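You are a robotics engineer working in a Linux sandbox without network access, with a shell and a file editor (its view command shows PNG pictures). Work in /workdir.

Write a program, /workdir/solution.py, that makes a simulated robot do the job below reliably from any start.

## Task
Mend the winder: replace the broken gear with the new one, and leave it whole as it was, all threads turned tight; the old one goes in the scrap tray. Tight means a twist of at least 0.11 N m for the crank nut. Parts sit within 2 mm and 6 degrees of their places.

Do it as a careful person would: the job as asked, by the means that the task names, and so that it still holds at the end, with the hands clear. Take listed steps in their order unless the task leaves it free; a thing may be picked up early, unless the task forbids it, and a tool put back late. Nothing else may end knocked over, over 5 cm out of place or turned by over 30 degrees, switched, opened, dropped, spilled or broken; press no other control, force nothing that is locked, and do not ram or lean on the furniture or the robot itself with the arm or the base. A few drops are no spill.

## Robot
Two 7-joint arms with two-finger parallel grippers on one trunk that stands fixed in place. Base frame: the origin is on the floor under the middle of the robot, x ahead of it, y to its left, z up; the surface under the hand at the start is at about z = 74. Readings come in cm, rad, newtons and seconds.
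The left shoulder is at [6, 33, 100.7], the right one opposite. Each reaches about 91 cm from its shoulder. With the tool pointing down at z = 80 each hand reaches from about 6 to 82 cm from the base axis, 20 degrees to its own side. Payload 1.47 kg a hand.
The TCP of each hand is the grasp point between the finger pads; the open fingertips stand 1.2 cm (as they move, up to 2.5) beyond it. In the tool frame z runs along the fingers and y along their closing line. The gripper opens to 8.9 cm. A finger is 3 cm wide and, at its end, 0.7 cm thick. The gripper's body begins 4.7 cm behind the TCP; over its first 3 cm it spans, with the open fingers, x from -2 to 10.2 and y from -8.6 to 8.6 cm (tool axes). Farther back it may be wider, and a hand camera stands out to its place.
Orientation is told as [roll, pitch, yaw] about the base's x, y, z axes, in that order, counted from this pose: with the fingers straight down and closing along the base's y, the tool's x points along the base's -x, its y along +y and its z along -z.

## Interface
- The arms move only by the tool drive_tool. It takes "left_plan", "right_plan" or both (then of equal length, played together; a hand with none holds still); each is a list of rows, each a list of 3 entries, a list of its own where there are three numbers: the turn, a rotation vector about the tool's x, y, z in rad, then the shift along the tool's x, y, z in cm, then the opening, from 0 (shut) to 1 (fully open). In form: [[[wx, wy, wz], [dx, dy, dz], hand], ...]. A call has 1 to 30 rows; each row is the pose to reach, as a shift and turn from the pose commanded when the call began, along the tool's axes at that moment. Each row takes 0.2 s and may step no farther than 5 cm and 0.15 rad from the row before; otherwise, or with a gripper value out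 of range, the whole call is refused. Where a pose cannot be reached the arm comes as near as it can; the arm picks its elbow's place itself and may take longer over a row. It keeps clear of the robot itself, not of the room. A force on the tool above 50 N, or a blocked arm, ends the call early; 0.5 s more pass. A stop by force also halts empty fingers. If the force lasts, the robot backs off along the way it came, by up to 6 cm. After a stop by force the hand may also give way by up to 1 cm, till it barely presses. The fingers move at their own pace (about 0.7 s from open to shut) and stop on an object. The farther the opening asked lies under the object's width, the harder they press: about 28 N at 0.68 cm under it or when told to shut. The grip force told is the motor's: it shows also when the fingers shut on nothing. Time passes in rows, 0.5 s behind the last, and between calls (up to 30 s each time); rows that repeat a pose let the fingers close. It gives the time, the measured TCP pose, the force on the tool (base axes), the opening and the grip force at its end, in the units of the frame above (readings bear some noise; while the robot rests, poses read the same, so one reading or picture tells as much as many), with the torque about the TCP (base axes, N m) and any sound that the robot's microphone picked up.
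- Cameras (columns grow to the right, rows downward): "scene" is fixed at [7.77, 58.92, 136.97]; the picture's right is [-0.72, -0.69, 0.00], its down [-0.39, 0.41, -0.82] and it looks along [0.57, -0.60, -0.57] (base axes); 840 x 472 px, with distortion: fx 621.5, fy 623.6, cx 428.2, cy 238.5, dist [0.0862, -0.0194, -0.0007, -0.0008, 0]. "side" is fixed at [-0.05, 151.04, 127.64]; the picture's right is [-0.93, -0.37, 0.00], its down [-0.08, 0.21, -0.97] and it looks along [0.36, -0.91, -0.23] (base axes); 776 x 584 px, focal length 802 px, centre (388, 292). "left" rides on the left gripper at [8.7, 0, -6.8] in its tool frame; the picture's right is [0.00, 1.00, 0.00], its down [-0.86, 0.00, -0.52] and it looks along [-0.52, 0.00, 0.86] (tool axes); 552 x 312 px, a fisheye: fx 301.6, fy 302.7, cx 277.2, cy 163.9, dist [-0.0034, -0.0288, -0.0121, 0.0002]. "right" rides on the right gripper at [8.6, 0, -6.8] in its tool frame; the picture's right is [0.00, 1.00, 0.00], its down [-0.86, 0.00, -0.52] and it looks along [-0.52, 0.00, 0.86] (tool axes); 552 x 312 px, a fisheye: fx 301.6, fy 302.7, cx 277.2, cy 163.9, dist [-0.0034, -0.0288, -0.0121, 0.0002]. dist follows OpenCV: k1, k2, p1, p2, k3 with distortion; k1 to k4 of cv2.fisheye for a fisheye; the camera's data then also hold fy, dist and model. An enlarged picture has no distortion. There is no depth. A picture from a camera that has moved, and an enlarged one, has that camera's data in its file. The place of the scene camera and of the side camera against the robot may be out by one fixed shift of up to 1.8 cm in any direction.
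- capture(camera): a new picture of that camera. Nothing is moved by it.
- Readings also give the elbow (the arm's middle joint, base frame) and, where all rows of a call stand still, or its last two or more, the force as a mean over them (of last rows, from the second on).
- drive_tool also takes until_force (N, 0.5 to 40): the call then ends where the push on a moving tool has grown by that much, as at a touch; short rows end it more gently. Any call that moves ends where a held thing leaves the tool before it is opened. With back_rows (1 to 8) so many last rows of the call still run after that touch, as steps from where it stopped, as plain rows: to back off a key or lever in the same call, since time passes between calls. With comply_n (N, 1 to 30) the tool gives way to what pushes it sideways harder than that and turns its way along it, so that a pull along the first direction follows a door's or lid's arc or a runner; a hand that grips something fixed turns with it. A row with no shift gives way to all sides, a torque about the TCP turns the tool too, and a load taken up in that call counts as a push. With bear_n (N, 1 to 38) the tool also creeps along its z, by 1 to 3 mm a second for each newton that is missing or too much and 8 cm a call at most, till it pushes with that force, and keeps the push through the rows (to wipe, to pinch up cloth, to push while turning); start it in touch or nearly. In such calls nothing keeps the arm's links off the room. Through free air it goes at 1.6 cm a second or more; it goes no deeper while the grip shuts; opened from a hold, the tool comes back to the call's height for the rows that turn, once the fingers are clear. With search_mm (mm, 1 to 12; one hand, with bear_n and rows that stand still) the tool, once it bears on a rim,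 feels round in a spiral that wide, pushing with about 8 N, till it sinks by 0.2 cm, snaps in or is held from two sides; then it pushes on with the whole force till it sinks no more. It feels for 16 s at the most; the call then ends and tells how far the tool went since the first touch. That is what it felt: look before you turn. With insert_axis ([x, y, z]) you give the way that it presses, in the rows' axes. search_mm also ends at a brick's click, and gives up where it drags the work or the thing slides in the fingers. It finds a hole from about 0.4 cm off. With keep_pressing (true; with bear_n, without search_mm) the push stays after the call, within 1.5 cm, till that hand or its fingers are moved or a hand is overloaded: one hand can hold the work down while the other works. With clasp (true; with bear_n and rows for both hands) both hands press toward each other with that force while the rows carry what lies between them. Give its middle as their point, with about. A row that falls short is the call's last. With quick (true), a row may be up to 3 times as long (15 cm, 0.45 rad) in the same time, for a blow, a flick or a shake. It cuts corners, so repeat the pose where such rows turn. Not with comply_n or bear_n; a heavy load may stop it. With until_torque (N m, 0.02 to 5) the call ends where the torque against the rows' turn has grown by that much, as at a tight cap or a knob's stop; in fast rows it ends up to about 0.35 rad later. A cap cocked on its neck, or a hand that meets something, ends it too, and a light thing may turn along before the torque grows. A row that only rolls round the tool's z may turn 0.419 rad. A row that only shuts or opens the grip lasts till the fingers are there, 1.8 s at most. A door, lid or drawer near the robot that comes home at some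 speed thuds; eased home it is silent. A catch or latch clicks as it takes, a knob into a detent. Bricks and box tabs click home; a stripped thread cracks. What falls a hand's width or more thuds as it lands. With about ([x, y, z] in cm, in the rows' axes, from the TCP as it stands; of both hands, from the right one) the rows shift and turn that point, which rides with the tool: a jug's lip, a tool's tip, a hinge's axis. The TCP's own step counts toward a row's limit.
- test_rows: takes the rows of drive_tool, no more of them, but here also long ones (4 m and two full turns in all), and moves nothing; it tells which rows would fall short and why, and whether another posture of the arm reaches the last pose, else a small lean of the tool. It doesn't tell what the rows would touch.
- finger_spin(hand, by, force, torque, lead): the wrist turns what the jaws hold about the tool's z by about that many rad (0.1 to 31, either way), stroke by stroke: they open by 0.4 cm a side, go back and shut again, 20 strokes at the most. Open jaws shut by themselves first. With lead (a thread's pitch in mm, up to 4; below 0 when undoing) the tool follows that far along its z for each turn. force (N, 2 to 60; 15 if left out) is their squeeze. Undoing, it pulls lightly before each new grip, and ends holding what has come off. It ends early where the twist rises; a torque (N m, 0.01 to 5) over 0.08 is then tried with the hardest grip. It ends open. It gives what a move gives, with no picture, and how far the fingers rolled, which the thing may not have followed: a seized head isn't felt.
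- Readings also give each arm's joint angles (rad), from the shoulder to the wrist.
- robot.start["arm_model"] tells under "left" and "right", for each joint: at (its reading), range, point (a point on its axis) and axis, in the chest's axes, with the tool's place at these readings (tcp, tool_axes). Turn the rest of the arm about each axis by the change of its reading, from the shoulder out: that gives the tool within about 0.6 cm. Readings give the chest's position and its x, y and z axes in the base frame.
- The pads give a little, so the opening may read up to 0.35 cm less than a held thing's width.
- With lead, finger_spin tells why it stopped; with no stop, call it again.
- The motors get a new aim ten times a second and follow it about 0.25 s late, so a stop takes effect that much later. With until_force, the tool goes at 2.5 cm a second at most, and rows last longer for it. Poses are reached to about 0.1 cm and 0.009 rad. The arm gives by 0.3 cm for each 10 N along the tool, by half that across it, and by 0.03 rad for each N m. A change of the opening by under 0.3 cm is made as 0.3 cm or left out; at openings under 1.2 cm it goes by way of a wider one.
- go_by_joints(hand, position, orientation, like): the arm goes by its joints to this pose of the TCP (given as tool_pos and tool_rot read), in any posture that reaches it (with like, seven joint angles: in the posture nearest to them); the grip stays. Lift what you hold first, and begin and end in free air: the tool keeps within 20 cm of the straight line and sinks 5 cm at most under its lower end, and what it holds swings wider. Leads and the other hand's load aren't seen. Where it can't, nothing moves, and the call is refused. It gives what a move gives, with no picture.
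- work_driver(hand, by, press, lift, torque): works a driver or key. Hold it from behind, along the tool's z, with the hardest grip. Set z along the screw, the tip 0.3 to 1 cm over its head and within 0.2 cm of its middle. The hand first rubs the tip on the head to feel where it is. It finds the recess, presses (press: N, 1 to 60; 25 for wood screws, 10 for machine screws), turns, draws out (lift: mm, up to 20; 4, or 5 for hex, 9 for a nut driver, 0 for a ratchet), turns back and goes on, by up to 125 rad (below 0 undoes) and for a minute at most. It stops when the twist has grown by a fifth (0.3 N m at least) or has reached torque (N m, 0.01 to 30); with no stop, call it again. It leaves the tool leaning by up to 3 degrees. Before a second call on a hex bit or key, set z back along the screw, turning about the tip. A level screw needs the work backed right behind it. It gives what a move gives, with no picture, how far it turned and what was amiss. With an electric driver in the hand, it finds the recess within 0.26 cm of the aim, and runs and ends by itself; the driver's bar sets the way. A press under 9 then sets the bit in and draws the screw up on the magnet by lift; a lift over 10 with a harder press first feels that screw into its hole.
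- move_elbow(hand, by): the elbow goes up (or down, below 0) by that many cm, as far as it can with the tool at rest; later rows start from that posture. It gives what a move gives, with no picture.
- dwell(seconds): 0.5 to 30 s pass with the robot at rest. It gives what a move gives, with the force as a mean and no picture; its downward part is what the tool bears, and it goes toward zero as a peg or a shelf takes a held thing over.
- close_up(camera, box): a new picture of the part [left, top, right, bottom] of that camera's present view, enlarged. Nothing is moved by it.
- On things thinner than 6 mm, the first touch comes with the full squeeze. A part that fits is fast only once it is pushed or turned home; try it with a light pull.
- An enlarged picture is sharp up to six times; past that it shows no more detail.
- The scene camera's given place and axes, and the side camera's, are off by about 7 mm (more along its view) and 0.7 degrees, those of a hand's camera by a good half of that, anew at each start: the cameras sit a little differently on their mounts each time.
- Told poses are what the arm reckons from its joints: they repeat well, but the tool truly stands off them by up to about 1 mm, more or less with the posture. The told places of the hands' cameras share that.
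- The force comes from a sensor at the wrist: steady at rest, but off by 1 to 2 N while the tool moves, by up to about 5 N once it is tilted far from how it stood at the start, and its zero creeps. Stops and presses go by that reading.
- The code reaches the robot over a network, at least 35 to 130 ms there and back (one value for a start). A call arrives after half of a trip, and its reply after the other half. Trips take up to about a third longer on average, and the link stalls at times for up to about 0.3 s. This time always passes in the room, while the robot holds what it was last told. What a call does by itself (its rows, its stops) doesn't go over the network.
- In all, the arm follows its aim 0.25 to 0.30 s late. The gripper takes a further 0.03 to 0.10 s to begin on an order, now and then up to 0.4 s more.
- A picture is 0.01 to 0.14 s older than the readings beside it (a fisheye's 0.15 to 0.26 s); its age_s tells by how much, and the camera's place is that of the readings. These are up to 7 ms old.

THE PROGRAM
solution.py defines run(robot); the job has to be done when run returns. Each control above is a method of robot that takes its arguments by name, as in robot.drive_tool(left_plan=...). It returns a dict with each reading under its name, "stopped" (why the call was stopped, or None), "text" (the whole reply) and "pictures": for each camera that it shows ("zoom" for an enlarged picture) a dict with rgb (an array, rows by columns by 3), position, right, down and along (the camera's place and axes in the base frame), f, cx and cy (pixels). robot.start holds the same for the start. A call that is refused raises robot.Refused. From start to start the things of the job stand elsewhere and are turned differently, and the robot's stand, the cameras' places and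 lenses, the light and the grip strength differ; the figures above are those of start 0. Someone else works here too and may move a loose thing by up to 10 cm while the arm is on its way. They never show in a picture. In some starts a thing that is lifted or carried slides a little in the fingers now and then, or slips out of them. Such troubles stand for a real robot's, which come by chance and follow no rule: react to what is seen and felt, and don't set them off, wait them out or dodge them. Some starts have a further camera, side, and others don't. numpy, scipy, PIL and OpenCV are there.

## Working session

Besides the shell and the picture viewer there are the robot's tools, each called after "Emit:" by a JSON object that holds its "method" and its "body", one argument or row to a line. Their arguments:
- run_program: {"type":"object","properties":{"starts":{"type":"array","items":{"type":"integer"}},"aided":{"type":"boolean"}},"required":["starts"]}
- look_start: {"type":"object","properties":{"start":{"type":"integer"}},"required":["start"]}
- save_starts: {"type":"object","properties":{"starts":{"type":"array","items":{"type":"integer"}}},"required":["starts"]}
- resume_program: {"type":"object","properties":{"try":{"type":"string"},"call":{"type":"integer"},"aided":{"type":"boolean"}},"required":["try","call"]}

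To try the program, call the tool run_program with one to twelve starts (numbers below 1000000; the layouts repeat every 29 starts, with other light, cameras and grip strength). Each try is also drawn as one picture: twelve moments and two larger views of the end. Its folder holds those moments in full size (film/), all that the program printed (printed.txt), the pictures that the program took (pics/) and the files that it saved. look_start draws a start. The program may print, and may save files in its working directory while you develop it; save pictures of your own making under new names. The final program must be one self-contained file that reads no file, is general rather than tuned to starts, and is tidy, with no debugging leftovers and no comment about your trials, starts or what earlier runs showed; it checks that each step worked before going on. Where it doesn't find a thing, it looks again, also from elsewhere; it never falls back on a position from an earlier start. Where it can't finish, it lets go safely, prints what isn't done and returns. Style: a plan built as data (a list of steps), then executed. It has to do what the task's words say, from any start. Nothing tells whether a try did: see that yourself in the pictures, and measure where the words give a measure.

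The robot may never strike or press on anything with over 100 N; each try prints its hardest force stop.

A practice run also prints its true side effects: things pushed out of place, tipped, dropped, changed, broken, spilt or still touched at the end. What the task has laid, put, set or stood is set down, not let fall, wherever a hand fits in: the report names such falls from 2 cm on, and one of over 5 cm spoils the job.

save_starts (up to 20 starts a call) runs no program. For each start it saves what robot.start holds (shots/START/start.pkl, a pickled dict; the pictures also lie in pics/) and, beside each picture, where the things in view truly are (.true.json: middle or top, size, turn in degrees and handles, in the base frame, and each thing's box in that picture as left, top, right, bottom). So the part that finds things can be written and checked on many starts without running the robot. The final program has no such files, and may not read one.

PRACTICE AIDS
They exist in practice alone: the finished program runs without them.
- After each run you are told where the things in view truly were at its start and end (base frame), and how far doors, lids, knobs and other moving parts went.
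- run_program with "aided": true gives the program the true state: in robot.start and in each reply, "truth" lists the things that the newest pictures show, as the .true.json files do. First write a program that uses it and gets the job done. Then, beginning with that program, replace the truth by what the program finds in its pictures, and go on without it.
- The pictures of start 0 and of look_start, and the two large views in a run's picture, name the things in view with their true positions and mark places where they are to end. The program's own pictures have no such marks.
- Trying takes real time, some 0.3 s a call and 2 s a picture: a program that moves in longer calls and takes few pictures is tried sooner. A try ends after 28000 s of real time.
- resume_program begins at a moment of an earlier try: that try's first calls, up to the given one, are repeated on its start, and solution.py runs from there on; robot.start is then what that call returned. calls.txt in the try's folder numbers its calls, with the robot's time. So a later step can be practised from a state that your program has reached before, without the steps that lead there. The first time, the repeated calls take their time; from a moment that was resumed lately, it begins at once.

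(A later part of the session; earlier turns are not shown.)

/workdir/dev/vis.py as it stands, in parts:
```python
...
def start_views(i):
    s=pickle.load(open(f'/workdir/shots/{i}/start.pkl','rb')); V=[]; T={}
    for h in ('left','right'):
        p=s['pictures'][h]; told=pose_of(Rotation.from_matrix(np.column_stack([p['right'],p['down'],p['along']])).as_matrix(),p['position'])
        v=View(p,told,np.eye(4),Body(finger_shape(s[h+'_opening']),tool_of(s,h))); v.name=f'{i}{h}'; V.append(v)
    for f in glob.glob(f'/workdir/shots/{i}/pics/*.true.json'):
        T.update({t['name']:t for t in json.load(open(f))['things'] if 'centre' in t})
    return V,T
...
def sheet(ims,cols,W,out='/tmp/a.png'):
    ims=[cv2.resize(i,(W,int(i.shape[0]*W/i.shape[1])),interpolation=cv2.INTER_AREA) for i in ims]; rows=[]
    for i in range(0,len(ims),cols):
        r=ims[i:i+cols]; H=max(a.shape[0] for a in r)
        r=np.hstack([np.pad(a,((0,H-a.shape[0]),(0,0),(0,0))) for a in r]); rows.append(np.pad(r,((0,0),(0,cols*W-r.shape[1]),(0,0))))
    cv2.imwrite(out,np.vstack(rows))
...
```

```bash
cd /workdir; cat src/d_hand.py; cat dev/vis.py; cat dev/d1.py
```

```text
# ------------------------------------------------------------------ the hands

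DOWN = pose_of(np.diag([-1.0, 1.0, -1.0]))
WIDEST = 8.88
PALM = palm_shape()


class Trouble(Exception):
    """Something went wrong that a new look and another attempt may mend."""


def yaw_and_lean(tool):
    upright = tool @ DOWN
    yaw = yaw_of(upright)
    return yaw, rotation_vector(rotation(-UP * yaw) @ upright[:3, :3])


def backed(tool, length):
    return tool @ placed(z=-length)


def between(start, end, step, turn_step=0.12):
    """Poses from just after start to end, in even steps."""
    turn = rotation_vector(start[:3, :3].T @ end[:3, :3])
    count = max(1, math.ceil(distance(start, end) / step), math.ceil(np.linalg.norm(turn) / turn_step))
    return [pose_of(start[:3, :3] @ rotation(turn * share), start[:3, 3] + (end - start)[:3, 3] * share)
            for share in np.arange(1, count + 1) / count]


class Hand:
    """One arm: its readings, the pose last commanded (aim), its camera, and what it holds."""

    def __init__(self, robot, name):
        self.robot, self.name, self.readings = robot, name, robot.start
        self.aim, self.width = self.pose, WIDEST
        self.held, self.grasp, self.held_width = None, None, 0.0
        arm, picture = robot.start["arm_model"][name], robot.start["pictures"][name]
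        self.shoulder = np.array(robot.start["chest position"]) + arm["point"][0]
        self.wrist_sign = -np.sign(np.dot(arm["axis"][6], np.array(arm["tool_axes"])[:, 2]))
        axes = Rotation.from_matrix(np.column_stack([picture["right"], picture["down"], picture["along"]]))
        self.camera = inverse(self.pose) @ pose_of(axes.as_matrix(), picture["position"])
        self.mount = np.eye(4)
        self.first_view = self.view_of(picture)

    @property
    def pose(self):
        axes = Rotation.from_euler("xyz", self.readings[self.name + "_tool_rot"]).as_matrix()
        return pose_of(axes, self.readings[self.name + "_tool_pos"]) @ DOWN

    @property
    def opening(self):
        return self.readings[self.name + "_opening"]

    @property
    def force(self):
        return np.array(self.readings[self.name + "_ft_force"])

    def azimuth(self, tool):
        x, y, _ = apply(tool, (0, 0, -27)) - self.shoulder
        return math.atan2(y, x)

    def wrist(self, tool):
        """How far the last joint stands from its lower stop at that pose; a full turn brings the upper."""
        return (yaw_and_lean(tool)[0] - self.azimuth(tool)) % TURN

    def yaw_to(self, tool):
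        """The turn about the vertical that brings the tool there without crossing the last joint's stop."""
        told = math.pi + self.wrist_sign * self.readings[self.name + "_joint angles"][6]
        now = told + wrapped(self.wrist(self.aim) - told)
        return self.wrist(tool) - now + self.azimuth(tool) - self.azimuth(self.aim)

    def reaches(self, tool):
        flange = apply(tool, (0, 0, -26.9)) - self.shoulder
        along = flange @ tool[:3, 2]
        stretch = math.hypot(along, math.sqrt(flange @ flange - along ** 2) - 7.6)
        return 26 < stretch < 63 and 0.5 < self.wrist(tool) < TURN - 0.5

    def hull(self, opening=None):
        """Points of the hand and of what it holds, in the tool's frame."""
        clouds = [PALM.cloud, finger_shape(self.opening if opening is None else opening).cloud]
        return np.vstack(clouds + ([apply(self.grasp, self.held.shape.cloud)] if self.held else []))

    def note(self, reply):
        self.readings = reply
        if self.held:
            self.held.move_to(self.pose @ self.grasp)
            if self.opening < self.held_width - 0.45 or "left the tool" in (reply["stopped"] or ""):
                part, self.held, self.aim = self.held, None, self.pose
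                part.fallen = True
                raise Trouble(f"the {part.name} slipped out of the {self.name} hand")

    def drive(self, poses, **options):
        """Plays up to 30 poses; False if a touch ended it early."""
        start, into = self.aim, inverse(self.aim)
        rows = [[rotation_vector((into @ pose)[:3, :3]).tolist(), (into @ pose)[:3, 3].tolist(), self.width / WIDEST]
                for pose in poses]
        reply = self.robot.drive_tool(**{self.name + "_plan": rows}, **options)
        self.note(reply)
        end, pose = poses[-1], self.pose
        if reply["stopped"] and "row's line" in reply["stopped"]:
            way = unit((end - start)[:3, 3])
            line = min([start, *poses], key=lambda row: distance(row, pose))
            self.aim = pose_of(line[:3, :3], line[:3, 3] + way * (way @ (pose - line)[:3, 3]))
        elif reply["stopped"] or "out of reach" in reply["text"] or distance(pose, end) > 1:
            self.aim = pose
            raise Trouble(f"the {self.name} arm did not get there: {reply['stopped'] or 'out of reach'}")
        elif np.linalg.norm(self.force) < 1.8:
            self.aim = pose_of(rotation(0.3 * rotation_vector(pose[:3, :3] @ end[:3, :3].T)) @ end[:3, :3],
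                               0.7 * end[:3, 3] + 0.3 * pose[:3, 3])
        else:
            self.aim = end
        return not reply["stopped"]

    def follow(self, poses, **options):
        while poses:
            turned = np.cumsum([np.linalg.norm(rotation_vector(a[:3, :3].T @ b[:3, :3]))
                                for a, b in zip([self.aim, *poses], poses[:30])])
            count = int(np.sum(turned < 2.6))
            if not self.drive(poses[:count], **options):
                return False
            poses = poses[count:]
        return True

    def glide(self, goal, step=1.5, **options):
        return self.follow(between(self.aim, goal, step), **options)

    def open_to(self, width):
        if abs(width - self.width) > 0.01 or abs(width - self.opening) > 0.3:
            self.width = width
            self.drive([self.aim])

    def let_go(self, width):
        self.held = None
        self.open_to(width)

    def spin(self, **options):
        reply = self.robot.finger_spin(hand=self.name, **options)
        self.note(reply)
        self.aim, self.width = self.pose, self.opening
        return reply["stopped"] or ""

    def view_of(self, picture):
        return View(picture, self.pose @ self.camera, self.mount, Body(finger_shape(self.opening), self.pose))

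    def picture(self, points=None):
        """A new picture, enlarged on the given points."""
        if points is None:
            reply = self.robot.capture(camera=self.name)
        else:
            lens = self.first_view
            pixels = lens.project(apply(lens.told @ inverse(self.pose @ self.camera), points))
            limits = np.array(lens.rgb.shape[1::-1])
            low, high = np.clip(pixels.min(axis=0) - 12, 0, limits), np.clip(pixels.max(axis=0) + 12, 0, limits)
            size = np.minimum(np.clip((high - low).max(), 120, 420), limits)
            corner = np.clip((low + high - size) / 2, 0, limits - size)
            reply = self.robot.close_up(camera=self.name, box=[int(v) for v in (*corner, *(corner + size))])
        self.note(reply)
        return self.view_of(reply["pictures"][self.name if points is None else "zoom"])


# ------------------------------------------------------------------ the room

class Terrain:
    """The height of everything known on the table; behind the board it rises, as the leaflet does."""

    CELL = 0.4
    GRID = np.dstack(np.meshgrid(np.arange(0, 120, CELL), np.arange(-90, 90, CELL)))

    def __init__(self, board, bodies):
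        behind = (self.GRID - board.pose[:2, 3]) @ board.pose[:2, 1] - 16.5
        ramp = board.pose[2, 3] + np.clip(1.9 * behind, 0, 30)
        tops = np.zeros(ramp.shape, np.float32)
        solids = [apply(body.pose, corners) for body in [board, *bodies] for corners, _ in body.shape.solids]
        for corners in sorted(solids, key=lambda corners: corners[:, 2].max()):
            cv2.fillConvexPoly(tops, cv2.convexHull(self.cells(corners)), float(corners[:, 2].max()))
        self.heights = {0: np.maximum(tops, ramp).astype(np.float32)}

    def cells(self, points):
        cells = np.round((points[..., :2] - self.GRID[0, 0]) / self.CELL)
        return np.clip(cells, 0, np.array(self.GRID.shape[1::-1]) - 1).astype(np.int32)

    def height(self, points, margin=0.0):
        """The greatest height within margin of each point."""
        reach = round(margin / self.CELL)
        if reach not in self.heights:
            disc = cv2.getStructuringElement(cv2.MORPH_ELLIPSE, (2 * reach + 1, 2 * reach + 1))
            self.heights[reach] = cv2.dilate(self.heights[0], disc)
        cells = self.cells(np.asarray(points))
        return self.heights[reach][cells[..., 1], cells[..., 0]]

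    def clearance(self, points, margin=1.2):
        return float(np.min(points[:, 2] - self.height(points, margin)))

    def above(self, tool, hull, gap=0.9, least=0.0):
        """The tool's pose raised till the hull clears everything by gap."""
        return raised(tool, max(least, gap - self.clearance(apply(tool, hull))))

    def route(self, hand, goal):
        """Poses from the hand's aim to goal that pass over everything, and no higher than they must."""
        start, hull, step = hand.aim, hand.hull(), 2.2 if hand.held else 3.5
        (yaw, lean), (_, goal_lean), turn = yaw_and_lean(start), yaw_and_lean(goal), hand.yaw_to(goal)
        count = math.ceil(max(1, distance(start, goal) / step, (abs(turn) + np.linalg.norm(goal_lean - lean)) / 0.12))
        line = [pose_of(rotation(UP * (yaw + turn * share)) @ rotation(lean + (goal_lean - lean) * share),
                        start[:3, 3] + (goal - start)[:3, 3] * share) @ DOWN for share in np.linspace(0, 1, count + 1)]
        needed = [self.above(pose, hull, gap=0.8)[2, 3] for pose in line]
        poses = [start]
        for i, pose in enumerate(line):
            height = min(max(needed[:i + 2]), max(needed[max(i - 1, 0):]))
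            if i or height > start[2, 3] + 0.1:
                poses += between(poses[-1], raised(pose, height - pose[2, 3]), step + 0.3, 0.125)
        return poses[1:] + between(poses[-1], goal, step)
import pickle,os,sys,glob,json
for _f in ('a_geometry','b_parts','c_vision'):
    exec(compile(open(f'/workdir/src/{_f}.py').read(),_f,'exec'))
np.set_printoptions(precision=3,suppress=True,linewidth=180)
R0=np.diag([-1.,1,-1])
def tool_of(last,h): return pose_of(Rotation.from_euler('xyz',last[h+'_tool_rot']).as_matrix()@R0,last[h+'_tool_pos'])
MOUNT={'left':np.eye(4),'right':np.eye(4)}
if os.path.exists('/workdir/dev/mount0.pkl'): MOUNT=pickle.load(open('/workdir/dev/mount0.pkl','rb'))
NOM=pose_of(rotation([-.4257,-.4257,1.528]),[8.66,0,-6.75])
def start_views(i):
    s=pickle.load(open(f'/workdir/shots/{i}/start.pkl','rb')); V=[]; T={}
    for h in ('left','right'):
        p=s['pictures'][h]; told=pose_of(Rotation.from_matrix(np.column_stack([p['right'],p['down'],p['along']])).as_matrix(),p['position'])
        v=View(p,told,np.eye(4),Body(finger_shape(s[h+'_opening']),tool_of(s,h))); v.name=f'{i}{h}'; V.append(v)
    for f in glob.glob(f'/workdir/shots/{i}/pics/*.true.json'):
        T.update({t['name']:t for t in json.load(open(f))['things'] if 'centre' in t})
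    return V,T
def load(name):
    r,n=name.split('/'); d=pickle.load(open(f'/workdir/runs/{r}_start0/{n}.pkl','rb')); h=d['cam']
    v=View(d['pic'],tool_of(d['last'],h)@NOM,MOUNT[h],Body(finger_shape(d['last'][h+'_opening']),tool_of(d['last'],h)))
    v.tool=tool_of(d['last'],h); v.name=name; v.truth={t['name']:t for t in d['truth'] or [] if 'centre' in t}; v.opening=d['last'][h+'_opening']
    return v
def overlay(v,bodies,others=(),k=2,reach=0.05,fingers=False):
    im=cv2.resize(v.rgb[...,::-1],None,fx=k,fy=k,interpolation=cv2.INTER_CUBIC)
    for b in bodies:
        P,t=b.edges(v.eye); sh=v.shows(P,[o for o in [*bodies,*others] if o is not b]); P,t=P[sh],t[sh]
        if len(P)<3: continue
        off,g,cl,sc=v.match(P,t,reach)
        for q,o,c,s in zip((v.project(P)+.5)*k-.5,off,cl,sc):
            cv2.circle(im,(int(q[0]*8),int(q[1]*8)),9,(0,255,0) if c>.5 and abs(o)<max(.04,1.2/s) else (255,0,255),-1,cv2.LINE_AA,3)
    if fingers:
        for c,_ in v.fingers.shape.solids:
            q=(v.project(apply(v.fingers.pose,c))+.5)*k
            cv2.polylines(im,[cv2.convexHull(q.astype(np.int32))],True,(0,255,255),1)
    cv2.putText(im,getattr(v,'name',''),(4,16),0,.6,(0,255,255),1)
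    return im
def sheet(ims,cols,W,out='/tmp/a.png'):
    ims=[cv2.resize(i,(W,int(i.shape[0]*W/i.shape[1])),interpolation=cv2.INTER_AREA) for i in ims]; rows=[]
    for i in range(0,len(ims),cols):
        r=ims[i:i+cols]; H=max(a.shape[0] for a in r)
        r=np.hstack([np.pad(a,((0,H-a.shape[0]),(0,0),(0,0))) for a in r]); rows.append(np.pad(r,((0,0),(0,cols*W-r.shape[1]),(0,0))))
    cv2.imwrite(out,np.vstack(rows))
def desc(T): return f"[{T[0,3]:.3f} {T[1,3]:.3f} {T[2,3]:.3f}] yaw {math.degrees(yaw_of(T)):.2f} tilt {math.degrees(tilt_of(T)):.2f}"
FREE=[1,1,1,.1,.1,.2]; FLAT=[1,1,1,1e-4,1e-4,.2]
def ortho(v,T,z,x0,x1,y0,y1,k=60,grid=1.0):
    xs=np.arange(x0,x1,1/k); ys=np.arange(y1,y0,-1/k); X,Y=np.meshgrid(xs,ys)
    im=v.sample(v.rgb,v.project(apply(T,np.dstack([X,Y,np.full_like(X,z)]))))[...,::-1].copy()
    if grid:
        for x in np.arange(math.ceil(x0/grid)*grid,x1,grid):
            for y in np.arange(math.ceil(y0/grid)*grid,y1,grid):
                cv2.drawMarker(im,(round((x-x0)*k),round((y1-y)*k)),(0,255,255) if abs(x)>1e-6 and abs(y)>1e-6 else (0,0,255),cv2.MARKER_CROSS,5,1)
    return im
def rings(bodies_views,others=(),reach=0.1,modes='rz'):
    """per-line corrections: outward offset and height (and xy) for shape of the given (body, views)"""
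    shape=bodies_views[0][0].shape
    for li,(p,t) in enumerate(shape.lines+shape.skylines):
        if abs(t[:,2]).max()>.5: continue
        A=[];B=[];W=[];N=0
        for b,views,oth in bodies_views:
            for v in views:
                sh=v.shows(apply(b.pose,p),oth)&~b.hides(apply(b.pose,p),v.eye)
                if li>=len(shape.lines): sh&=np.sum(np.cross(t,UP)*(apply(inverse(b.pose),v.pose[:3,3])-p),axis=1)<0
                if sh.sum()<3: continue
                off,g,cl,sc=v.match(apply(b.pose,p[sh]),t[sh]@b.pose[:3,:3].T,reach)
                gl=g@b.pose[:3,:3]; n=np.cross(t[sh],UP)
                A.append(np.column_stack([(gl*n).sum(1),gl[:,2],gl[:,0],gl[:,1]]));B.append(off);W.append(cl); N+=sh.sum()
        if not A: continue
        A=np.vstack(A);B=np.concatenate(B);W=np.concatenate(W); x=np.zeros(4)
        lam=np.diag([.01,.01,.01 if 'x' in modes else 1e6,.01 if 'x' in modes else 1e6])
        for s in (reach,reach/2,reach/3,.02,.02):
            w=W/(1+((B-A@x)/s)**2)**2; x=np.linalg.solve(A.T@(A*w[:,None])+lam,A.T@(B*w))
        good=(W*(abs(B-A@x)<.03)).sum()/N
        print(f'  line {li} mid {(p.min(0)+p.max(0))/2} size {np.ptp(p,axis=0)[:2]} n {N} good {good:.2f} dr {x[0]:.3f} dz {x[1]:.3f} dx {x[2]:.3f} dy {x[3]:.3f}')

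def winder(W):
    return Body(base_shape(),W,riders=[Body(guard_shape(),W@placed(z=3.05)),Body(crank_shape(),W@placed(z=3.8)),Body(nut_shape(),W@placed(z=5.35)),Body(cone_shape(),W@placed(PINION_X,0,3.78))])
exec(open('/workdir/dev/vis.py').read())
import time
for i in range(int(sys.argv[1]),int(sys.argv[2])):
    V,T=start_views(i); out=f'{i:2d}'
    t0=time.time()
    f=search(Body(board_shape(),placed(62,8,74)),V,25,TURN/2,2); t=T['winder parts board']; B=f[0][1]
    out+=f" board {f[0][0]:.2f}/{f[1][0]:.2f} e{np.linalg.norm(B[:2,3]-t['centre'][:2]):.1f} {math.degrees(wrapped(yaw_of(B)-math.radians(t['yaw']),math.pi)):.0f} {time.time()-t0:.1f}s"
    for nm,tn,body,per in (('winder','crank nut',winder(placed(*B[:2,3],74.8)),TURN),('gear','new gear',Body(gear_shape(),placed(*B[:2,3],74.8)),TURN/4),('tray','scrap tray',Body(tray_shape(),placed(*B[:2,3],74.8)),TURN/2)):
        t0=time.time(); out+=' | '+nm; t=T[tn]
        for v in V:
            f=search(body,[v],33,per,3); e=[np.linalg.norm(p[:2,3]-t['centre'][:2]) for m,p in f]
            bad=[m for (m,p),x in zip(f,e) if x>1.5]; good=[m for (m,p),x in zip(f,e) if x<=1.5]
            out+=f" {max(good+[0]):.2f}/{max(bad+[0]):.2f}"
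        out+=f' {time.time()-t0:.1f}s'
    print(out,flush=True)
```

```bash
cd /workdir; cat dev/lib0.py; cat dev/e10.py dev/e11.py dev/log.sh dev/mont.py; cat shots/0/pics/*right*.true.json | head -120; ls runs/015_start0 runs/014_start0
```

```text
import numpy as np, cv2, pickle, math
from scipy.spatial.transform import Rotation as Rot
R0=np.diag([-1.,1,-1])
def ori(yaw=0,pitch=0,roll=0):
    return Rot.from_euler('xyz',[roll,pitch,yaw]).as_matrix()@R0
class Rig:
    def __init__(s,robot):
        s.r=robot; s.last=dict(robot.start); s.grip={h:min(1,s.last[h+'_opening']/8.88) for h in('left','right')}
        s.truth={}; s.note(robot.start); s.n=0; s.cmd={h:s.pose(h) for h in('left','right')}
    def note(s,r):
        if 'left_tool_pos' in r: s.last=r
        for t in r.get('truth',[]) or []:
            if 'centre' in t: s.truth[t['name']]=t
        return r
    def pose(s,h):
        return np.array(s.last[h+'_tool_pos']),Rot.from_euler('xyz',s.last[h+'_tool_rot']).as_matrix()@R0
    def show(s,h,tag=''):
        r=s.last
        print(tag,'t',r['t'],h,r[h+'_tool_pos'],r[h+'_tool_rot'],'F',r[h+'_ft_force'],'T',r[h+'_torque'],'o',r[h+'_opening'],'g',r[h+'_grasp_force'],'stop:',r['stopped'])
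    def extra(s):
        for l in s.last['text'].split('\n'):
            if not l.startswith(('left_','right_','chest','t:')): print('    |',l)
    def move(s,h,p=None,R=None,grip=None,step=4.0,rstep=0.12,hold=0,tag='',**kw):
        p0,Q=s.cmd[h]
        p=p0 if p is None else np.array(p,float); R=Q if R is None else R
        if grip is not None: s.grip[h]=grip/8.88
        d=Q.T@(p-p0); w=Rot.from_matrix(Q.T@R).as_rotvec()
        n=max(1,math.ceil(np.linalg.norm(d)/step),math.ceil(np.linalg.norm(w)/rstep))
        if n+hold>30:
            s.move(h,(p+p0)/2,Q@Rot.from_rotvec(w/2).as_matrix(),grip,step,rstep,**kw)
            return s.move(h,p,R,grip,step,rstep,hold,tag,**kw)
        rows=[[list(w*i/n),list(d*i/n),float(min(1,s.grip[h]))] for i in list(range(1,n+1))+[n]*hold]
        r=s.note(s.r.drive_tool(**{h+'_plan':rows},**kw)); s.show(h,tag); s.extra()
        pm,Rm=s.pose(h)
        if r['stopped'] or 'out of reach' in r['text'] or 'bear_n' in kw:
            u=(p-p0)/(np.linalg.norm(p-p0)+1e-9)
            s.cmd[h]=(p0+u*(u@(pm-p0)),R if np.linalg.norm(w)<0.02 else Rm) if "row's line" in r['text'] else (pm,Rm)
        elif np.linalg.norm(r[h+'_ft_force'])<1.8: s.cmd[h]=(p+0.3*(pm-p),Rot.from_rotvec(0.3*Rot.from_matrix(Rm@R.T).as_rotvec()).as_matrix()@R)
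        else: s.cmd[h]=(p,R)
        return r
    def spin(s,h,**kw):
        r=s.note(s.r.finger_spin(hand=h,**kw)); s.show(h,'spin'); s.extra(); s.cmd[h]=s.pose(h); return r
    def hand(s,h,w,tag='grip'):
        s.grip[h]=min(1,w/8.88)
        r=s.note(s.r.drive_tool(**{h+'_plan':[[[0,0,0],[0,0,0],s.grip[h]]]})); s.show(h,tag); s.extra(); return r
    def snap(s,cam,name,box=None):
        r=s.note(s.r.capture(camera=cam) if box is None else s.r.close_up(camera=cam,box=[int(b) for b in box]))
        p=list(r['pictures'].values())[0]
        cv2.imwrite(name+'.png',p['rgb'][...,::-1])
        pickle.dump(dict(pic=p,last={k:v for k,v in s.last.items() if k!='pictures'},truth=r.get('truth'),cam=cam),open(name+'.pkl','wb'))
        return p
    def look(s,h,target,dist,yaw=0,pitch=0):
        R=ori(yaw,pitch); cam=np.array(target)-R@np.array([-0.518,0,0.855])*dist
        return s.move(h,cam-R@np.array([8.65,0,-6.8]),R,tag='look')
    def tr(s,*names):
        for n in names or s.truth:
            t=s.truth.get(n)
            if t: print('   T',n,t['centre'],t['yaw'],t['tilt'],t['foot_top_z'])
    def zoom(s,h,name,pt,half=60):
        p,R=s.pose(h); cam=p+R@np.array([8.65,0,-6.8]); d=R.T@(np.array(pt)-cam)
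        x,y,z=d@[0,1,0],d@[-.855,0,-.518],d@[-.518,0,.855]; r=math.hypot(x,y)+1e-9; th=math.atan2(r,z)
        u,v=277+302*th*x/r,164+302*th*y/r
        return s.snap(h,name,[max(0,u-half),max(0,v-half),min(552,u+half),min(312,v+half)])
    def orbit(s,h,name,pt,yaws,dist=17,half=100,pitch=0):
        for i,y in enumerate(yaws):
            s.look(h,pt,dist,y,pitch); s.move(h,hold=1); s.zoom(h,f'{name}{i}',pt,half)
def run(robot):
    g=Rig(robot); T=dict(g.truth); L='left'; g.grip[L]=1.4/8.88
    psi=math.radians(-119.6); O=np.array([57.88,14.18,0]); Z=np.array([0,0,1.]); R=ori(psi)
    g.move(L,O+Z*90,R); g.move(L,[53,36,90],R); g.move(L,[53,36,78.3],R); g.move(L,[53,36,76],R,step=0.2,until_force=3,tag='touch'); g.hand(L,3.5); g.move(L,[53,36,80],R)
    g.move(L,[53,36,77.6],R,step=1,hold=1); g.hand(L,1.4); g.move(L,[53,36,90],R,step=2)
    g.move(L,O+Z*90,R); g.move(L,O+Z*85,R,hold=1); g.move(L,O+Z*82.5,R,step=0.1,until_force=3,tag='nut'); g.tr('crank nut')
    for i in range(5):
        r=g.spin(L,by=12.6,force=25,lead=1.0,torque=0.15); g.snap(L,f's{i}'); g.tr('crank nut','winder base','winder crank')
        if r['stopped']: break
    r=g.spin(L,by=2,force=25,lead=1.0,torque=0.15); g.snap(L,f's{i}'); g.tr('crank nut','winder base','winder crank')
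    print(r['text'])
    g.hand(L,1.0)
    p,R=g.pose(L)
    for k in range(1,12):
        g.move(L,p,R@Rot.from_rotvec([0,0,0.02*k]).as_matrix(),hold=2,tag='twist')
    g.snap(L,'s9'); g.tr('crank nut','winder base','winder crank')
def run(robot):
    g=Rig(robot); L='left'; Rr='right'; g.show=lambda *a:None; g.extra=lambda:None
    psi=math.radians(-119.8); O=np.array([57.9,14.2,0]); Z=np.array([0,0,1.]); R=ori(psi); ex=np.array([math.cos(psi),math.sin(psi),0])
    g.move(Rr,[38,-30,100],ori(-0.6))
    g.move(L,[38,30,92],ori(-0.6))
    for w in (8.88,6,4.5,3.6,2.0,1.4,1.0):
        g.hand(L,w); g.snap(L,f'f{w}',[120,0,432,312]); g.snap(L,f'F{w}')
    g.hand(L,8.88)
    C=O-9.58*ex
    g.orbit(L,'w',O-4*ex+Z*79,[-0.6,-2.1,-3.6,-5.1],dist=25,half=150)
    g.orbit(L,'c',C+Z*83,[-5.1,-3.6,-2.1],dist=20,half=100)
    g.hand(L,6); g.move(L,C+Z*93,R); g.move(L,C+Z*86.5,R,hold=1); g.hand(L,2.6); g.snap(L,'h0',[120,0,432,312]); g.move(L,C+Z*95,R,hold=1); g.snap(L,'h1',[120,0,432,312])
    g.move(L,[40,35,100],ori(-math.pi/2)); g.move(L,[40,45,100],ori(-math.pi/2,0.0)@Rot.from_rotvec([0,0.7,0]).as_matrix())
    g.move(L,[40,55,105],ori(-math.pi/2,0.0)@Rot.from_rotvec([0,1.6,0]).as_matrix(),hold=1)
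    p=g.snap('side','u0'); 
    q=np.array(g.pose(L)[0])+g.pose(L)[1][:,2]*8-p['position']; u=p['cx']+p['f']*(q@p['right'])/(q@p['along']); v=p['cy']+p['f']*(q@p['down'])/(q@p['along'])
    print(u,v,g.pose(L)); g.snap('side','u1',[u-65,v-50,u+65,v+50]); g.snap(L,'h2',[120,0,432,312])
    g.move(L,[40,45,100],ori(-math.pi/2,0.0)@Rot.from_rotvec([0,0.7,0]).as_matrix()); g.move(L,[40,35,100],ori(-math.pi/2))
    g.move(L,[39,30,84],R); g.move(L,[39,30,81],R,step=0.2,until_force=3); g.hand(L,8.88); g.move(L,[39,30,92],R)
    g.orbit(L,'t',[39,30,78],[-2.1,-3.6,-5.1],dist=20,half=100)
    g.tr('winding cone')
#!/bin/bash
d=$(ls -d /workdir/runs/* | tail -1); echo $d
grep -v -e "joints allow" $d/printed.txt | sed -e 's/stop: stopped.*/STOP/' -e 's/; the commanded pose now lies.*//' | cut -c1-${1:-400}
import sys,cv2,numpy as np,os
# usage: mont.py dir cols width names...
d=sys.argv[1]; cols=int(sys.argv[2]); W=int(sys.argv[3])
I=[]
for n in sys.argv[4:]:
    im=cv2.imread(os.path.join(d,n if n.endswith('.png') else n+'.png'))
    if im is None: print('missing',n); continue
    im=cv2.resize(im,(W,int(im.shape[0]*W/im.shape[1])),interpolation=cv2.INTER_AREA if W<im.shape[1] else cv2.INTER_CUBIC)
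    cv2.putText(im,os.path.basename(n),(4,14),0,0.5,(0,255,255),1); I.append(im)
rows=[]
for i in range(0,len(I),cols):
    r=I[i:i+cols]; H=max(a.shape[0] for a in r)
    r=[np.pad(a,((0,H-a.shape[0]),(0,0),(0,0))) for a in r]
    r=np.hstack(r); rows.append(np.pad(r,((0,0),(0,cols*W-r.shape[1]),(0,0))))
cv2.imwrite('/tmp/a.png',np.vstack(rows))
{"time_s": 0.0, "things": [{"name": "winder base", "centre": [60.4, 18.5, 80.1], "size": [20.6, 10.8, 10.6], "yaw": -119.0, "tilt": 0, "foot_top_z": [74.8, 85.4], "box": [371, 125, 506, 261]}, {"name": "new gear", "centre": [64.1, -11.7, 76.4], "size": [8.4, 8.4, 3.3], "yaw": -112.0, "tilt": 0, "foot_top_z": [74.8, 78.1], "box": [211, 184, 271, 233]}, {"name": "gear guard", "centre": [59.8, 17.5, 78.8], "size": [17.2, 9.6, 1.8], "yaw": -119.0, "tilt": 0, "foot_top_z": [77.9, 79.7], "box": [384, 141, 491, 239]}, {"name": "winder crank", "centre": [57.0, 12.6, 80.7], "size": [6.2, 2.8, 4.2], "yaw": -119.0, "tilt": 4, "foot_top_z": [78.4, 83.0], "box": [405, 166, 444, 200]}, {"name": "winding cone", "centre": [62.6, 22.5, 83.3], "size": [7.2, 7.2, 9.5], "yaw": -119.0, "tilt": 0, "foot_top_z": [78.6, 88.1], "box": [447, 194, 507, 266]}, {"name": "crank nut", "centre": [57.9, 14.2, 80.9], "size": [2.2, 2.2, 1.4], "yaw": -119.0, "tilt": 0, "foot_top_z": [80.2, 81.6], "box": [429, 187, 447, 205]}, {"name": "broken gear", "centre": [57.9, 14.2, 78.3], "size": [8.4, 8.4, 3.3], "yaw": -119.0, "tilt": 0, "foot_top_z": [76.7, 80.0], "box": [402, 160, 437, 194]}, {"name": "scrap tray", "top": [52.2, -2.5, 75.2], "size": [10.8, 10.4], "yaw": -4.0}, {"name": "scrap tray", "centre": [52.2, -2.5, 75.8], "size": [11.6, 11.2, 2.0], "yaw": -94.0, "tilt": 0, "foot_top_z": [74.8, 76.8], "box": [260, 86, 366, 180]}, {"name": "winder parts board", "centre":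 [58.9, 18.3, 74.4], "size": [66.0, 24.0, 0.8], "yaw": -94.0, "tilt": 0, "foot_top_z": [74.0, 74.8], "box": [214, 74, 567, 247]}]}runs/014_start0:
calls.txt
film
film.png
pics
printed.txt
s0.pkl
s0.png
s1.pkl
s1.png
s2.pkl
s2.png
s9.pkl
s9.png
solution.py

runs/015_start0:
F1.0.pkl
F1.0.png
F1.4.pkl
F1.4.png
F2.0.pkl
F2.0.png
F3.6.pkl
F3.6.png
F4.5.pkl
F4.5.png
F6.pkl
F6.png
F8.88.pkl
F8.88.png
c0.pkl
c0.png
c1.pkl
c1.png
c2.pkl
c2.png
calls.txt
f1.0.pkl
f1.0.png
f1.4.pkl
f1.4.png
f2.0.pkl
f2.0.png
f3.6.pkl
f3.6.png
f4.5.pkl
f4.5.png
f6.pkl
f6.png
f8.88.pkl
f8.88.png
film
film.png
h0.pkl
h0.png
h1.pkl
h1.png
h2.pkl
h2.png
pics
printed.txt
solution.py
t0.pkl
t0.png
t1.pkl
t1.png
t2.pkl
t2.png
u0.pkl
u0.png
u1.pkl
u1.png
w0.pkl
w0.png
w1.pkl
w1.png
w2.pkl
w2.png
w3.pkl
w3.png
```

View /workdir/start0/pics/000_scene.png

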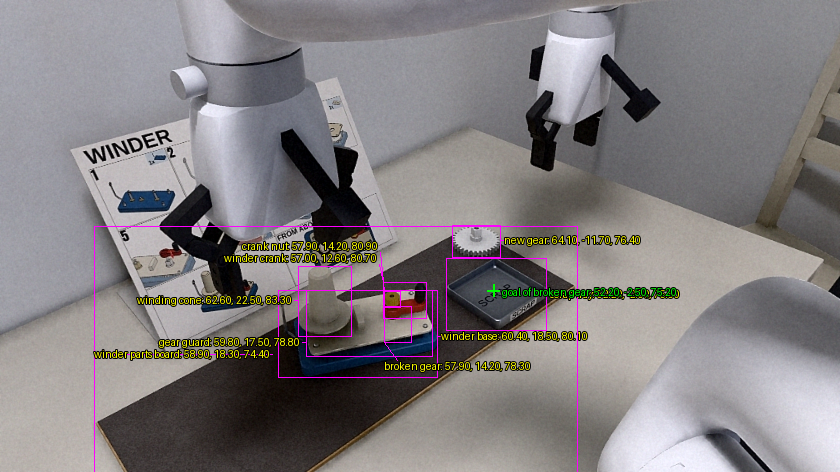

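View /workdir/start0/pics/000_right.png

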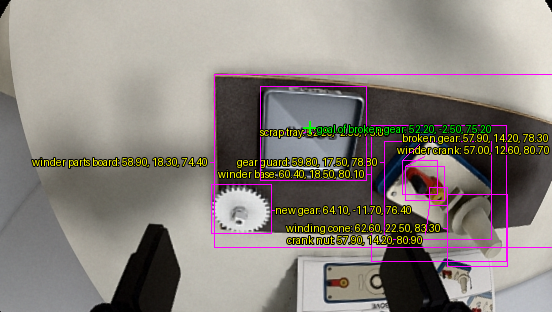

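```bash
cd /workdir; cat > dev/f1.py <<'E'
exec(open('/workdir/dev/vis.py').read())
ims=[]
for i in range(29):
    V,T=start_views(i)
    b=T['winder base']; 
    print(i,[ (T[n]['yaw']-b['yaw']) for n in ('winder crank','broken gear','winding cone','gear guard') if n in T], T['winder parts board']['foot_top_z'], 'gear',T['new gear']['centre'],T['new gear']['tilt'],'tray',T['scrap tray']['centre'],'nut',T['crank nut']['centre'],b['yaw'],'board',T['winder parts board']['centre'][:2])
    ims.append(cv2.imread(f'/workdir/shots/{i}/pics/'+[f for f in os.listdir(f'/workdir/shots/{i}/pics') if f.endswith('right.png')][0]))
sheet(ims,5,380)
E
python dev/f1.py; grep -h "|" runs/013_start0/printed.txt | sort | uniq -c | sort -rn | head -20 | cut -c1-300; grep -A3 "^spin" runs/014_start0/printed.txt | cut -c1-330
```

```text
0 [0.0, 0.0, 0.0, 0.0] [74.0, 74.8] gear [64.1, -11.7, 76.4] 0 tray [52.2, -2.5, 75.8] nut [57.9, 14.2, 80.9] -119.0 board [58.9, 18.3]
1 [0.0, 0.0, 0.0, 0.0] [74.0, 74.8] gear [71.1, -14.5, 76.4] 10 tray [52.7, -1.8, 75.8] nut [63.5, 15.0, 80.9] -93.0 board [59.4, 18.7]
2 [0.0, 0.0, 0.0, 0.0] [74.0, 74.8] gear [69.5, -6.9, 76.4] 0 tray [56.0, 0.2, 75.8] nut [55.0, 15.2, 80.9] -91.0 board [58.3, 11.6]
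3 [0.0, 0.0, 0.0, 0.0] [74.0, 74.8] gear [63.3, -22.7, 76.4] 0 tray [51.2, -14.0, 75.8] nut [59.9, 7.6, 80.9] -68.0 board [58.1, 6.7]
4 [0.0, 0.0, 0.0, 0.0] [74.0, 74.8] gear [70.9, -32.3, 76.4] 0 tray [65.9, -14.9, 75.8] nut [63.1, 5.7, 80.9] -75.0 board [63.4, -3.7]
5 [0.0, 0.0, 0.0, 0.0] [74.0, 74.8] gear [65.8, -27.8, 76.4] 0 tray [52.0, -25.5, 75.8] nut [54.3, 1.2, 80.9] -102.0 board [58.0, -0.4]
6 [0.0, 0.0, 0.0, 0.0] [74.0, 74.8] gear [67.0, -15.4, 76.4] 0 tray [51.3, -11.7, 75.8] nut [57.6, 5.5, 80.9] -102.0 board [58.1, 9.0]
7 [0.0, 0.0, 0.0, 0.0] [74.0, 74.8] gear [69.8, -21.7, 76.4] 0 tray [50.7, -18.0, 75.8] nut [61.3, 0.9, 80.9] -100.0 board [59.1, 0.3]
8 [0.0, 0.0, 0.0, 0.0] [74.0, 74.8] gear [70.1, -9.5, 76.4] 0 tray [54.1, 4.1, 75.8] nut [53.8, 18.2, 80.9] -108.0 board [57.7, 17.7]
9 [0.0, 0.0, 0.0, 0.0] [74.0, 74.8] gear [64.2, -15.6, 76.4] 0 tray [50.7, -15.2, 75.8] nut [58.7, 6.7, 80.9] -66.0 board [58.1, 5.3]
10 [0.0, 0.0, 0.0, 0.0] [74.0, 74.8] gear [72.0, -24.9, 76.2] 8 tray [60.4, -3.8, 75.8] nut [61.3, 16.8, 80.9] -102.0 board [63.0, 9.6]
11 [0.0, 0.0, 0.0, 0.0] [74.0, 74.8] gear [65.3, -18.9, 76.4] 0 tray [51.9, 0.9, 75.8] nut [60.1, 17.1, 80.9] -70.0 board [58.5, 12.4]
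12 [0.0, 0.0, 0.0, 0.0] [74.0, 74.8] gear [66.0, -27.6, 76.4] 0 tray [51.3, -11.2, 75.8] nut [58.2, 4.9, 80.9] -119.0 board [57.8, 1.2]
13 [0.0, 0.0, 0.0, 0.0] [74.0, 74.8] gear [79.5, -29.4, 76.4] 0 tray [66.2, -16.0, 75.8] nut [65.3, 1.4, 80.9] -113.0 board [69.1, -4.9]
14 [0.0, 0.0, 0.0, 0.0] [74.0, 74.8] gear [68.2, -4.4, 76.4] 0 tray [49.2, 0.9, 75.8] nut [62.4, 17.6, 80.9] -91.0 board [58.4, 13.0]
15 [0.0, 0.0, 0.0, 0.0] [74.0, 74.8] gear [73.1, -19.8, 76.4] 0 tray [59.0, -16.8, 75.8] nut [61.4, 2.9, 80.9] -101.0 board [63.0, 4.7]
16 [0.0, 0.0, 0.0, 0.0] [74.0, 74.8] gear [66.8, -10.8, 76.4] 0 tray [49.8, 8.3, 75.8] nut [59.2, 25.1, 80.9] -103.0 board [58.0, 17.2]
17 [0.0, 0.0, 0.0, 0.0] [74.0, 74.8] gear [77.5, -22.9, 76.4] 0 tray [62.1, -13.5, 75.8] nut [71.0, 10.5, 80.9] -73.0 board [69.0, 7.2]
18 [0.0, 0.0, 0.0, 0.0] [74.0, 74.8] gear [67.3, -15.5, 76.4] 0 tray [49.9, -6.4, 75.8] nut [59.3, 10.8, 80.9] -101.0 board [57.6, 7.3]
19 [0.0, 0.0, 0.0, 0.0] [74.0, 74.8] gear [65.4, -22.1, 76.4] 0 tray [51.6, -15.1, 75.8] nut [61.3, 4.6, 80.9] -65.0 board [58.4, 5.7]
20 [0.0, 0.0, 0.0, 0.0] [74.0, 74.8] gear [75.9, -13.5, 76.4] 0 tray [61.4, -8.7, 75.8] nut [65.3, 6.9, 80.9] -85.0 board [65.0, 14.2]
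21 [0.0, 0.0, 0.0, 0.0] [74.0, 74.8] gear [73.9, -17.6, 76.4] 0 tray [63.0, 0.3, 75.8] nut [62.2, 17.2, 80.9] -99.0 board [62.7, 12.6]
22 [0.0, 0.0, 0.0, 0.0] [74.0, 74.8] gear [68.6, -23.2, 76.4] 0 tray [55.0, -13.7, 75.8] nut [63.2, 5.1, 80.9] -103.0 board [62.9, 6.7]
23 [0.0, 0.0, 0.0, 0.0] [74.0, 74.8] gear [67.4, -10.1, 76.4] 0 tray [48.6, -4.2, 75.8] nut [60.3, 15.8, 80.9] -80.0 board [58.8, 9.1]
24 [0.0, 0.0, 0.0, 0.0] [74.0, 74.8] gear [61.8, -19.8, 76.4] 0 tray [47.9, -11.6, 75.8] nut [55.3, 3.9, 80.9] -97.0 board [57.9, 0.3]
25 [0.0, 0.0, 0.0, 0.0] [74.0, 74.8] gear [69.8, -21.3, 76.4] 0 tray [54.0, -18.4, 75.8] nut [55.6, -3.8, 80.9] -75.0 board [58.0, 3.2]
26 [0.0, 0.0, 0.0, 0.0] [74.0, 74.8] gear [70.9, -16.3, 76.3] 9 tray [65.7, 0.9, 75.8] nut [60.3, 16.4, 80.9] -86.0 board [59.1, 12.5]
      5     | left joints allow a turn about the tool's z of: [4.363, -2.443]
      4     | left joints allow a turn about the tool's z of: [4.189, -2.443]
      2     | strokes: 0
      2     | stopped: the jaws are shut, and hold nothing
      2     | left joints allow a turn about the tool's z of: [4.363, -2.269]
      2     | fingers rolled: 0.0
      1     | left joints allow a turn about the tool's z of: [4.189, -2.618]
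spin t 345.7 left [57.92, 14.24, 83.39] [0.003, -0.007, 1.012] F [0.4, 0.0, -0.3] T [0.01, 0.06, -0.01] o 3.15 g 0.0 stop: None
    | fingers rolled: 12.601
    | strokes: 5
   T crank nut [57.8, 14.2, 81.3] -100.0 0 [80.6, 82.0]
--
spin t 395.6 left [57.86, 14.16, 83.23] [0.007, -0.024, 0.967] F [0.4, 0.0, -0.4] T [0.01, 0.06, 0.0] o 3.15 g 0.1 stop: None
    | fingers rolled: 12.601
    | strokes: 6
   T crank nut [57.8, 14.2, 81.1] -102.0 0 [80.4, 81.8]
--
spin t 454.0 left [57.87, 14.17, 83.1] [-0.016, -0.018, 1.946] F [0.4, 0.2, -0.7] T [0.0, 0.06, -0.01] o 3.15 g 0.0 stop: the twist at the wrist rose to the torque asked for
    | fingers rolled: 12.043
    | strokes: 7
    | stopped: the twist at the wrist rose to the torque asked for
--
spin t 465.8 left [57.86, 14.17, 83.1] [-0.012, -0.016, 1.885] F [0.4, 0.5, -0.6] T [-0.05, 0.07, -0.01] o 3.15 g 0.0 stop: the twist at the wrist rose to the torque asked for
    | fingers rolled: 0.017
    | strokes: 2
    | stopped: the twist at the wrist rose to the torque asked forTraceback (most recent call last):
  File "/workdir/dev/f1.py", line 6, in <module>
    print(i,[ (T[n]['yaw']-b['yaw']) for n in ('winder crank','broken gear','winding cone','gear guard') if n in T], T['winder parts board']['foot_top_z'], 'gear',T['new gear']['centre'],T['new gear']['tilt'],'tray',T['scrap tray']['centre'],'nut',T['crank nut']['centre'],b['yaw'],'board',T['winder parts board']['centre'][:2])
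                                                                                                                     ~^^^^^^^^^^^^^^^^^^^^^^
KeyError: 'winder parts board'
```

View /tmp/a.png

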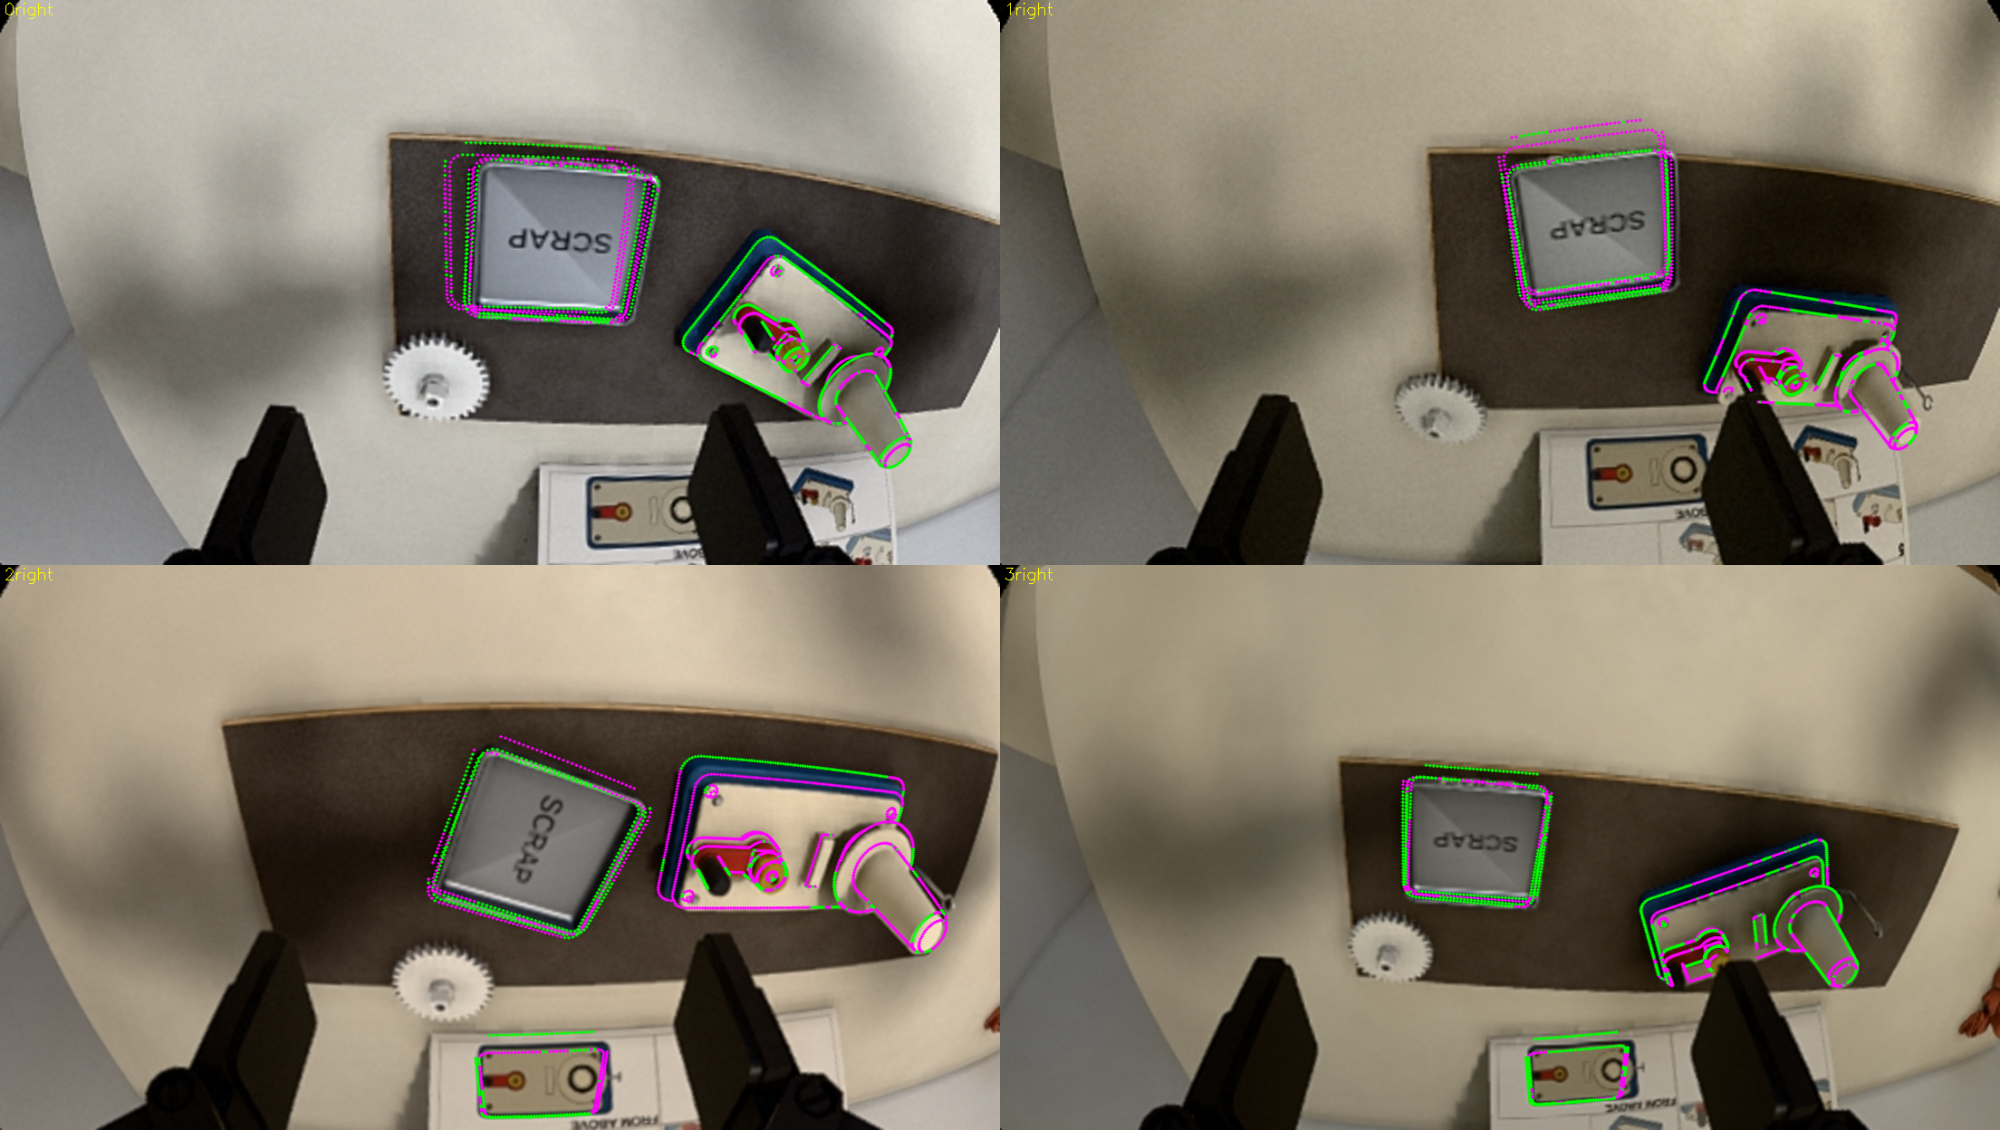

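```bash
cd /workdir; cat > dev/f1.py <<'E'
exec(open('/workdir/dev/vis.py').read())
ims=[]
for i in range(29):
    V,T=start_views(i)
    if i>=27: print(i,{n:(t['centre'],t['yaw']) for n,t in T.items()})
    ims.append(cv2.imread(f'/workdir/shots/{i}/pics/'+[f for f in os.listdir(f'/workdir/shots/{i}/pics') if f.endswith('right.png')][0]))
sheet(ims,5,380)
E
python dev/f1.py
```

```text
27 {'winder base': ([72.1, 13.9, 80.1], -99.0), 'new gear': ([78.8, -11.1, 76.4], 92.0), 'gear guard': ([71.9, 12.8, 78.8], -99.0), 'winder crank': ([71.0, 7.2, 80.7], -99.0), 'winding cone': ([72.8, 18.5, 83.3], -99.0), 'crank nut': ([71.3, 9.0, 80.9], -99.0), 'broken gear': ([71.3, 9.0, 78.3], -99.0), 'scrap tray': ([62.6, -6.2, 75.8], -91.0)}
28 {'winder base': ([58.6, 3.5, 80.1], -87.0), 'new gear': ([64.9, -16.4, 76.4], 70.0), 'spindle pinion': ([58.3, 8.2, 78.3], -87.0), 'gear guard': ([58.6, 2.4, 78.8], -87.0), 'winder crank': ([58.9, -3.2, 80.7], -87.0), 'winding cone': ([58.3, 8.2, 83.3], -87.0), 'crank nut': ([58.8, -1.4, 80.9], -87.0), 'broken gear': ([58.8, -1.4, 78.3], -87.0), 'scrap tray': ([50.7, -14.1, 75.8], -97.0), 'winder parts board': ([58.5, 6.3, 74.4], -97.0)}
```

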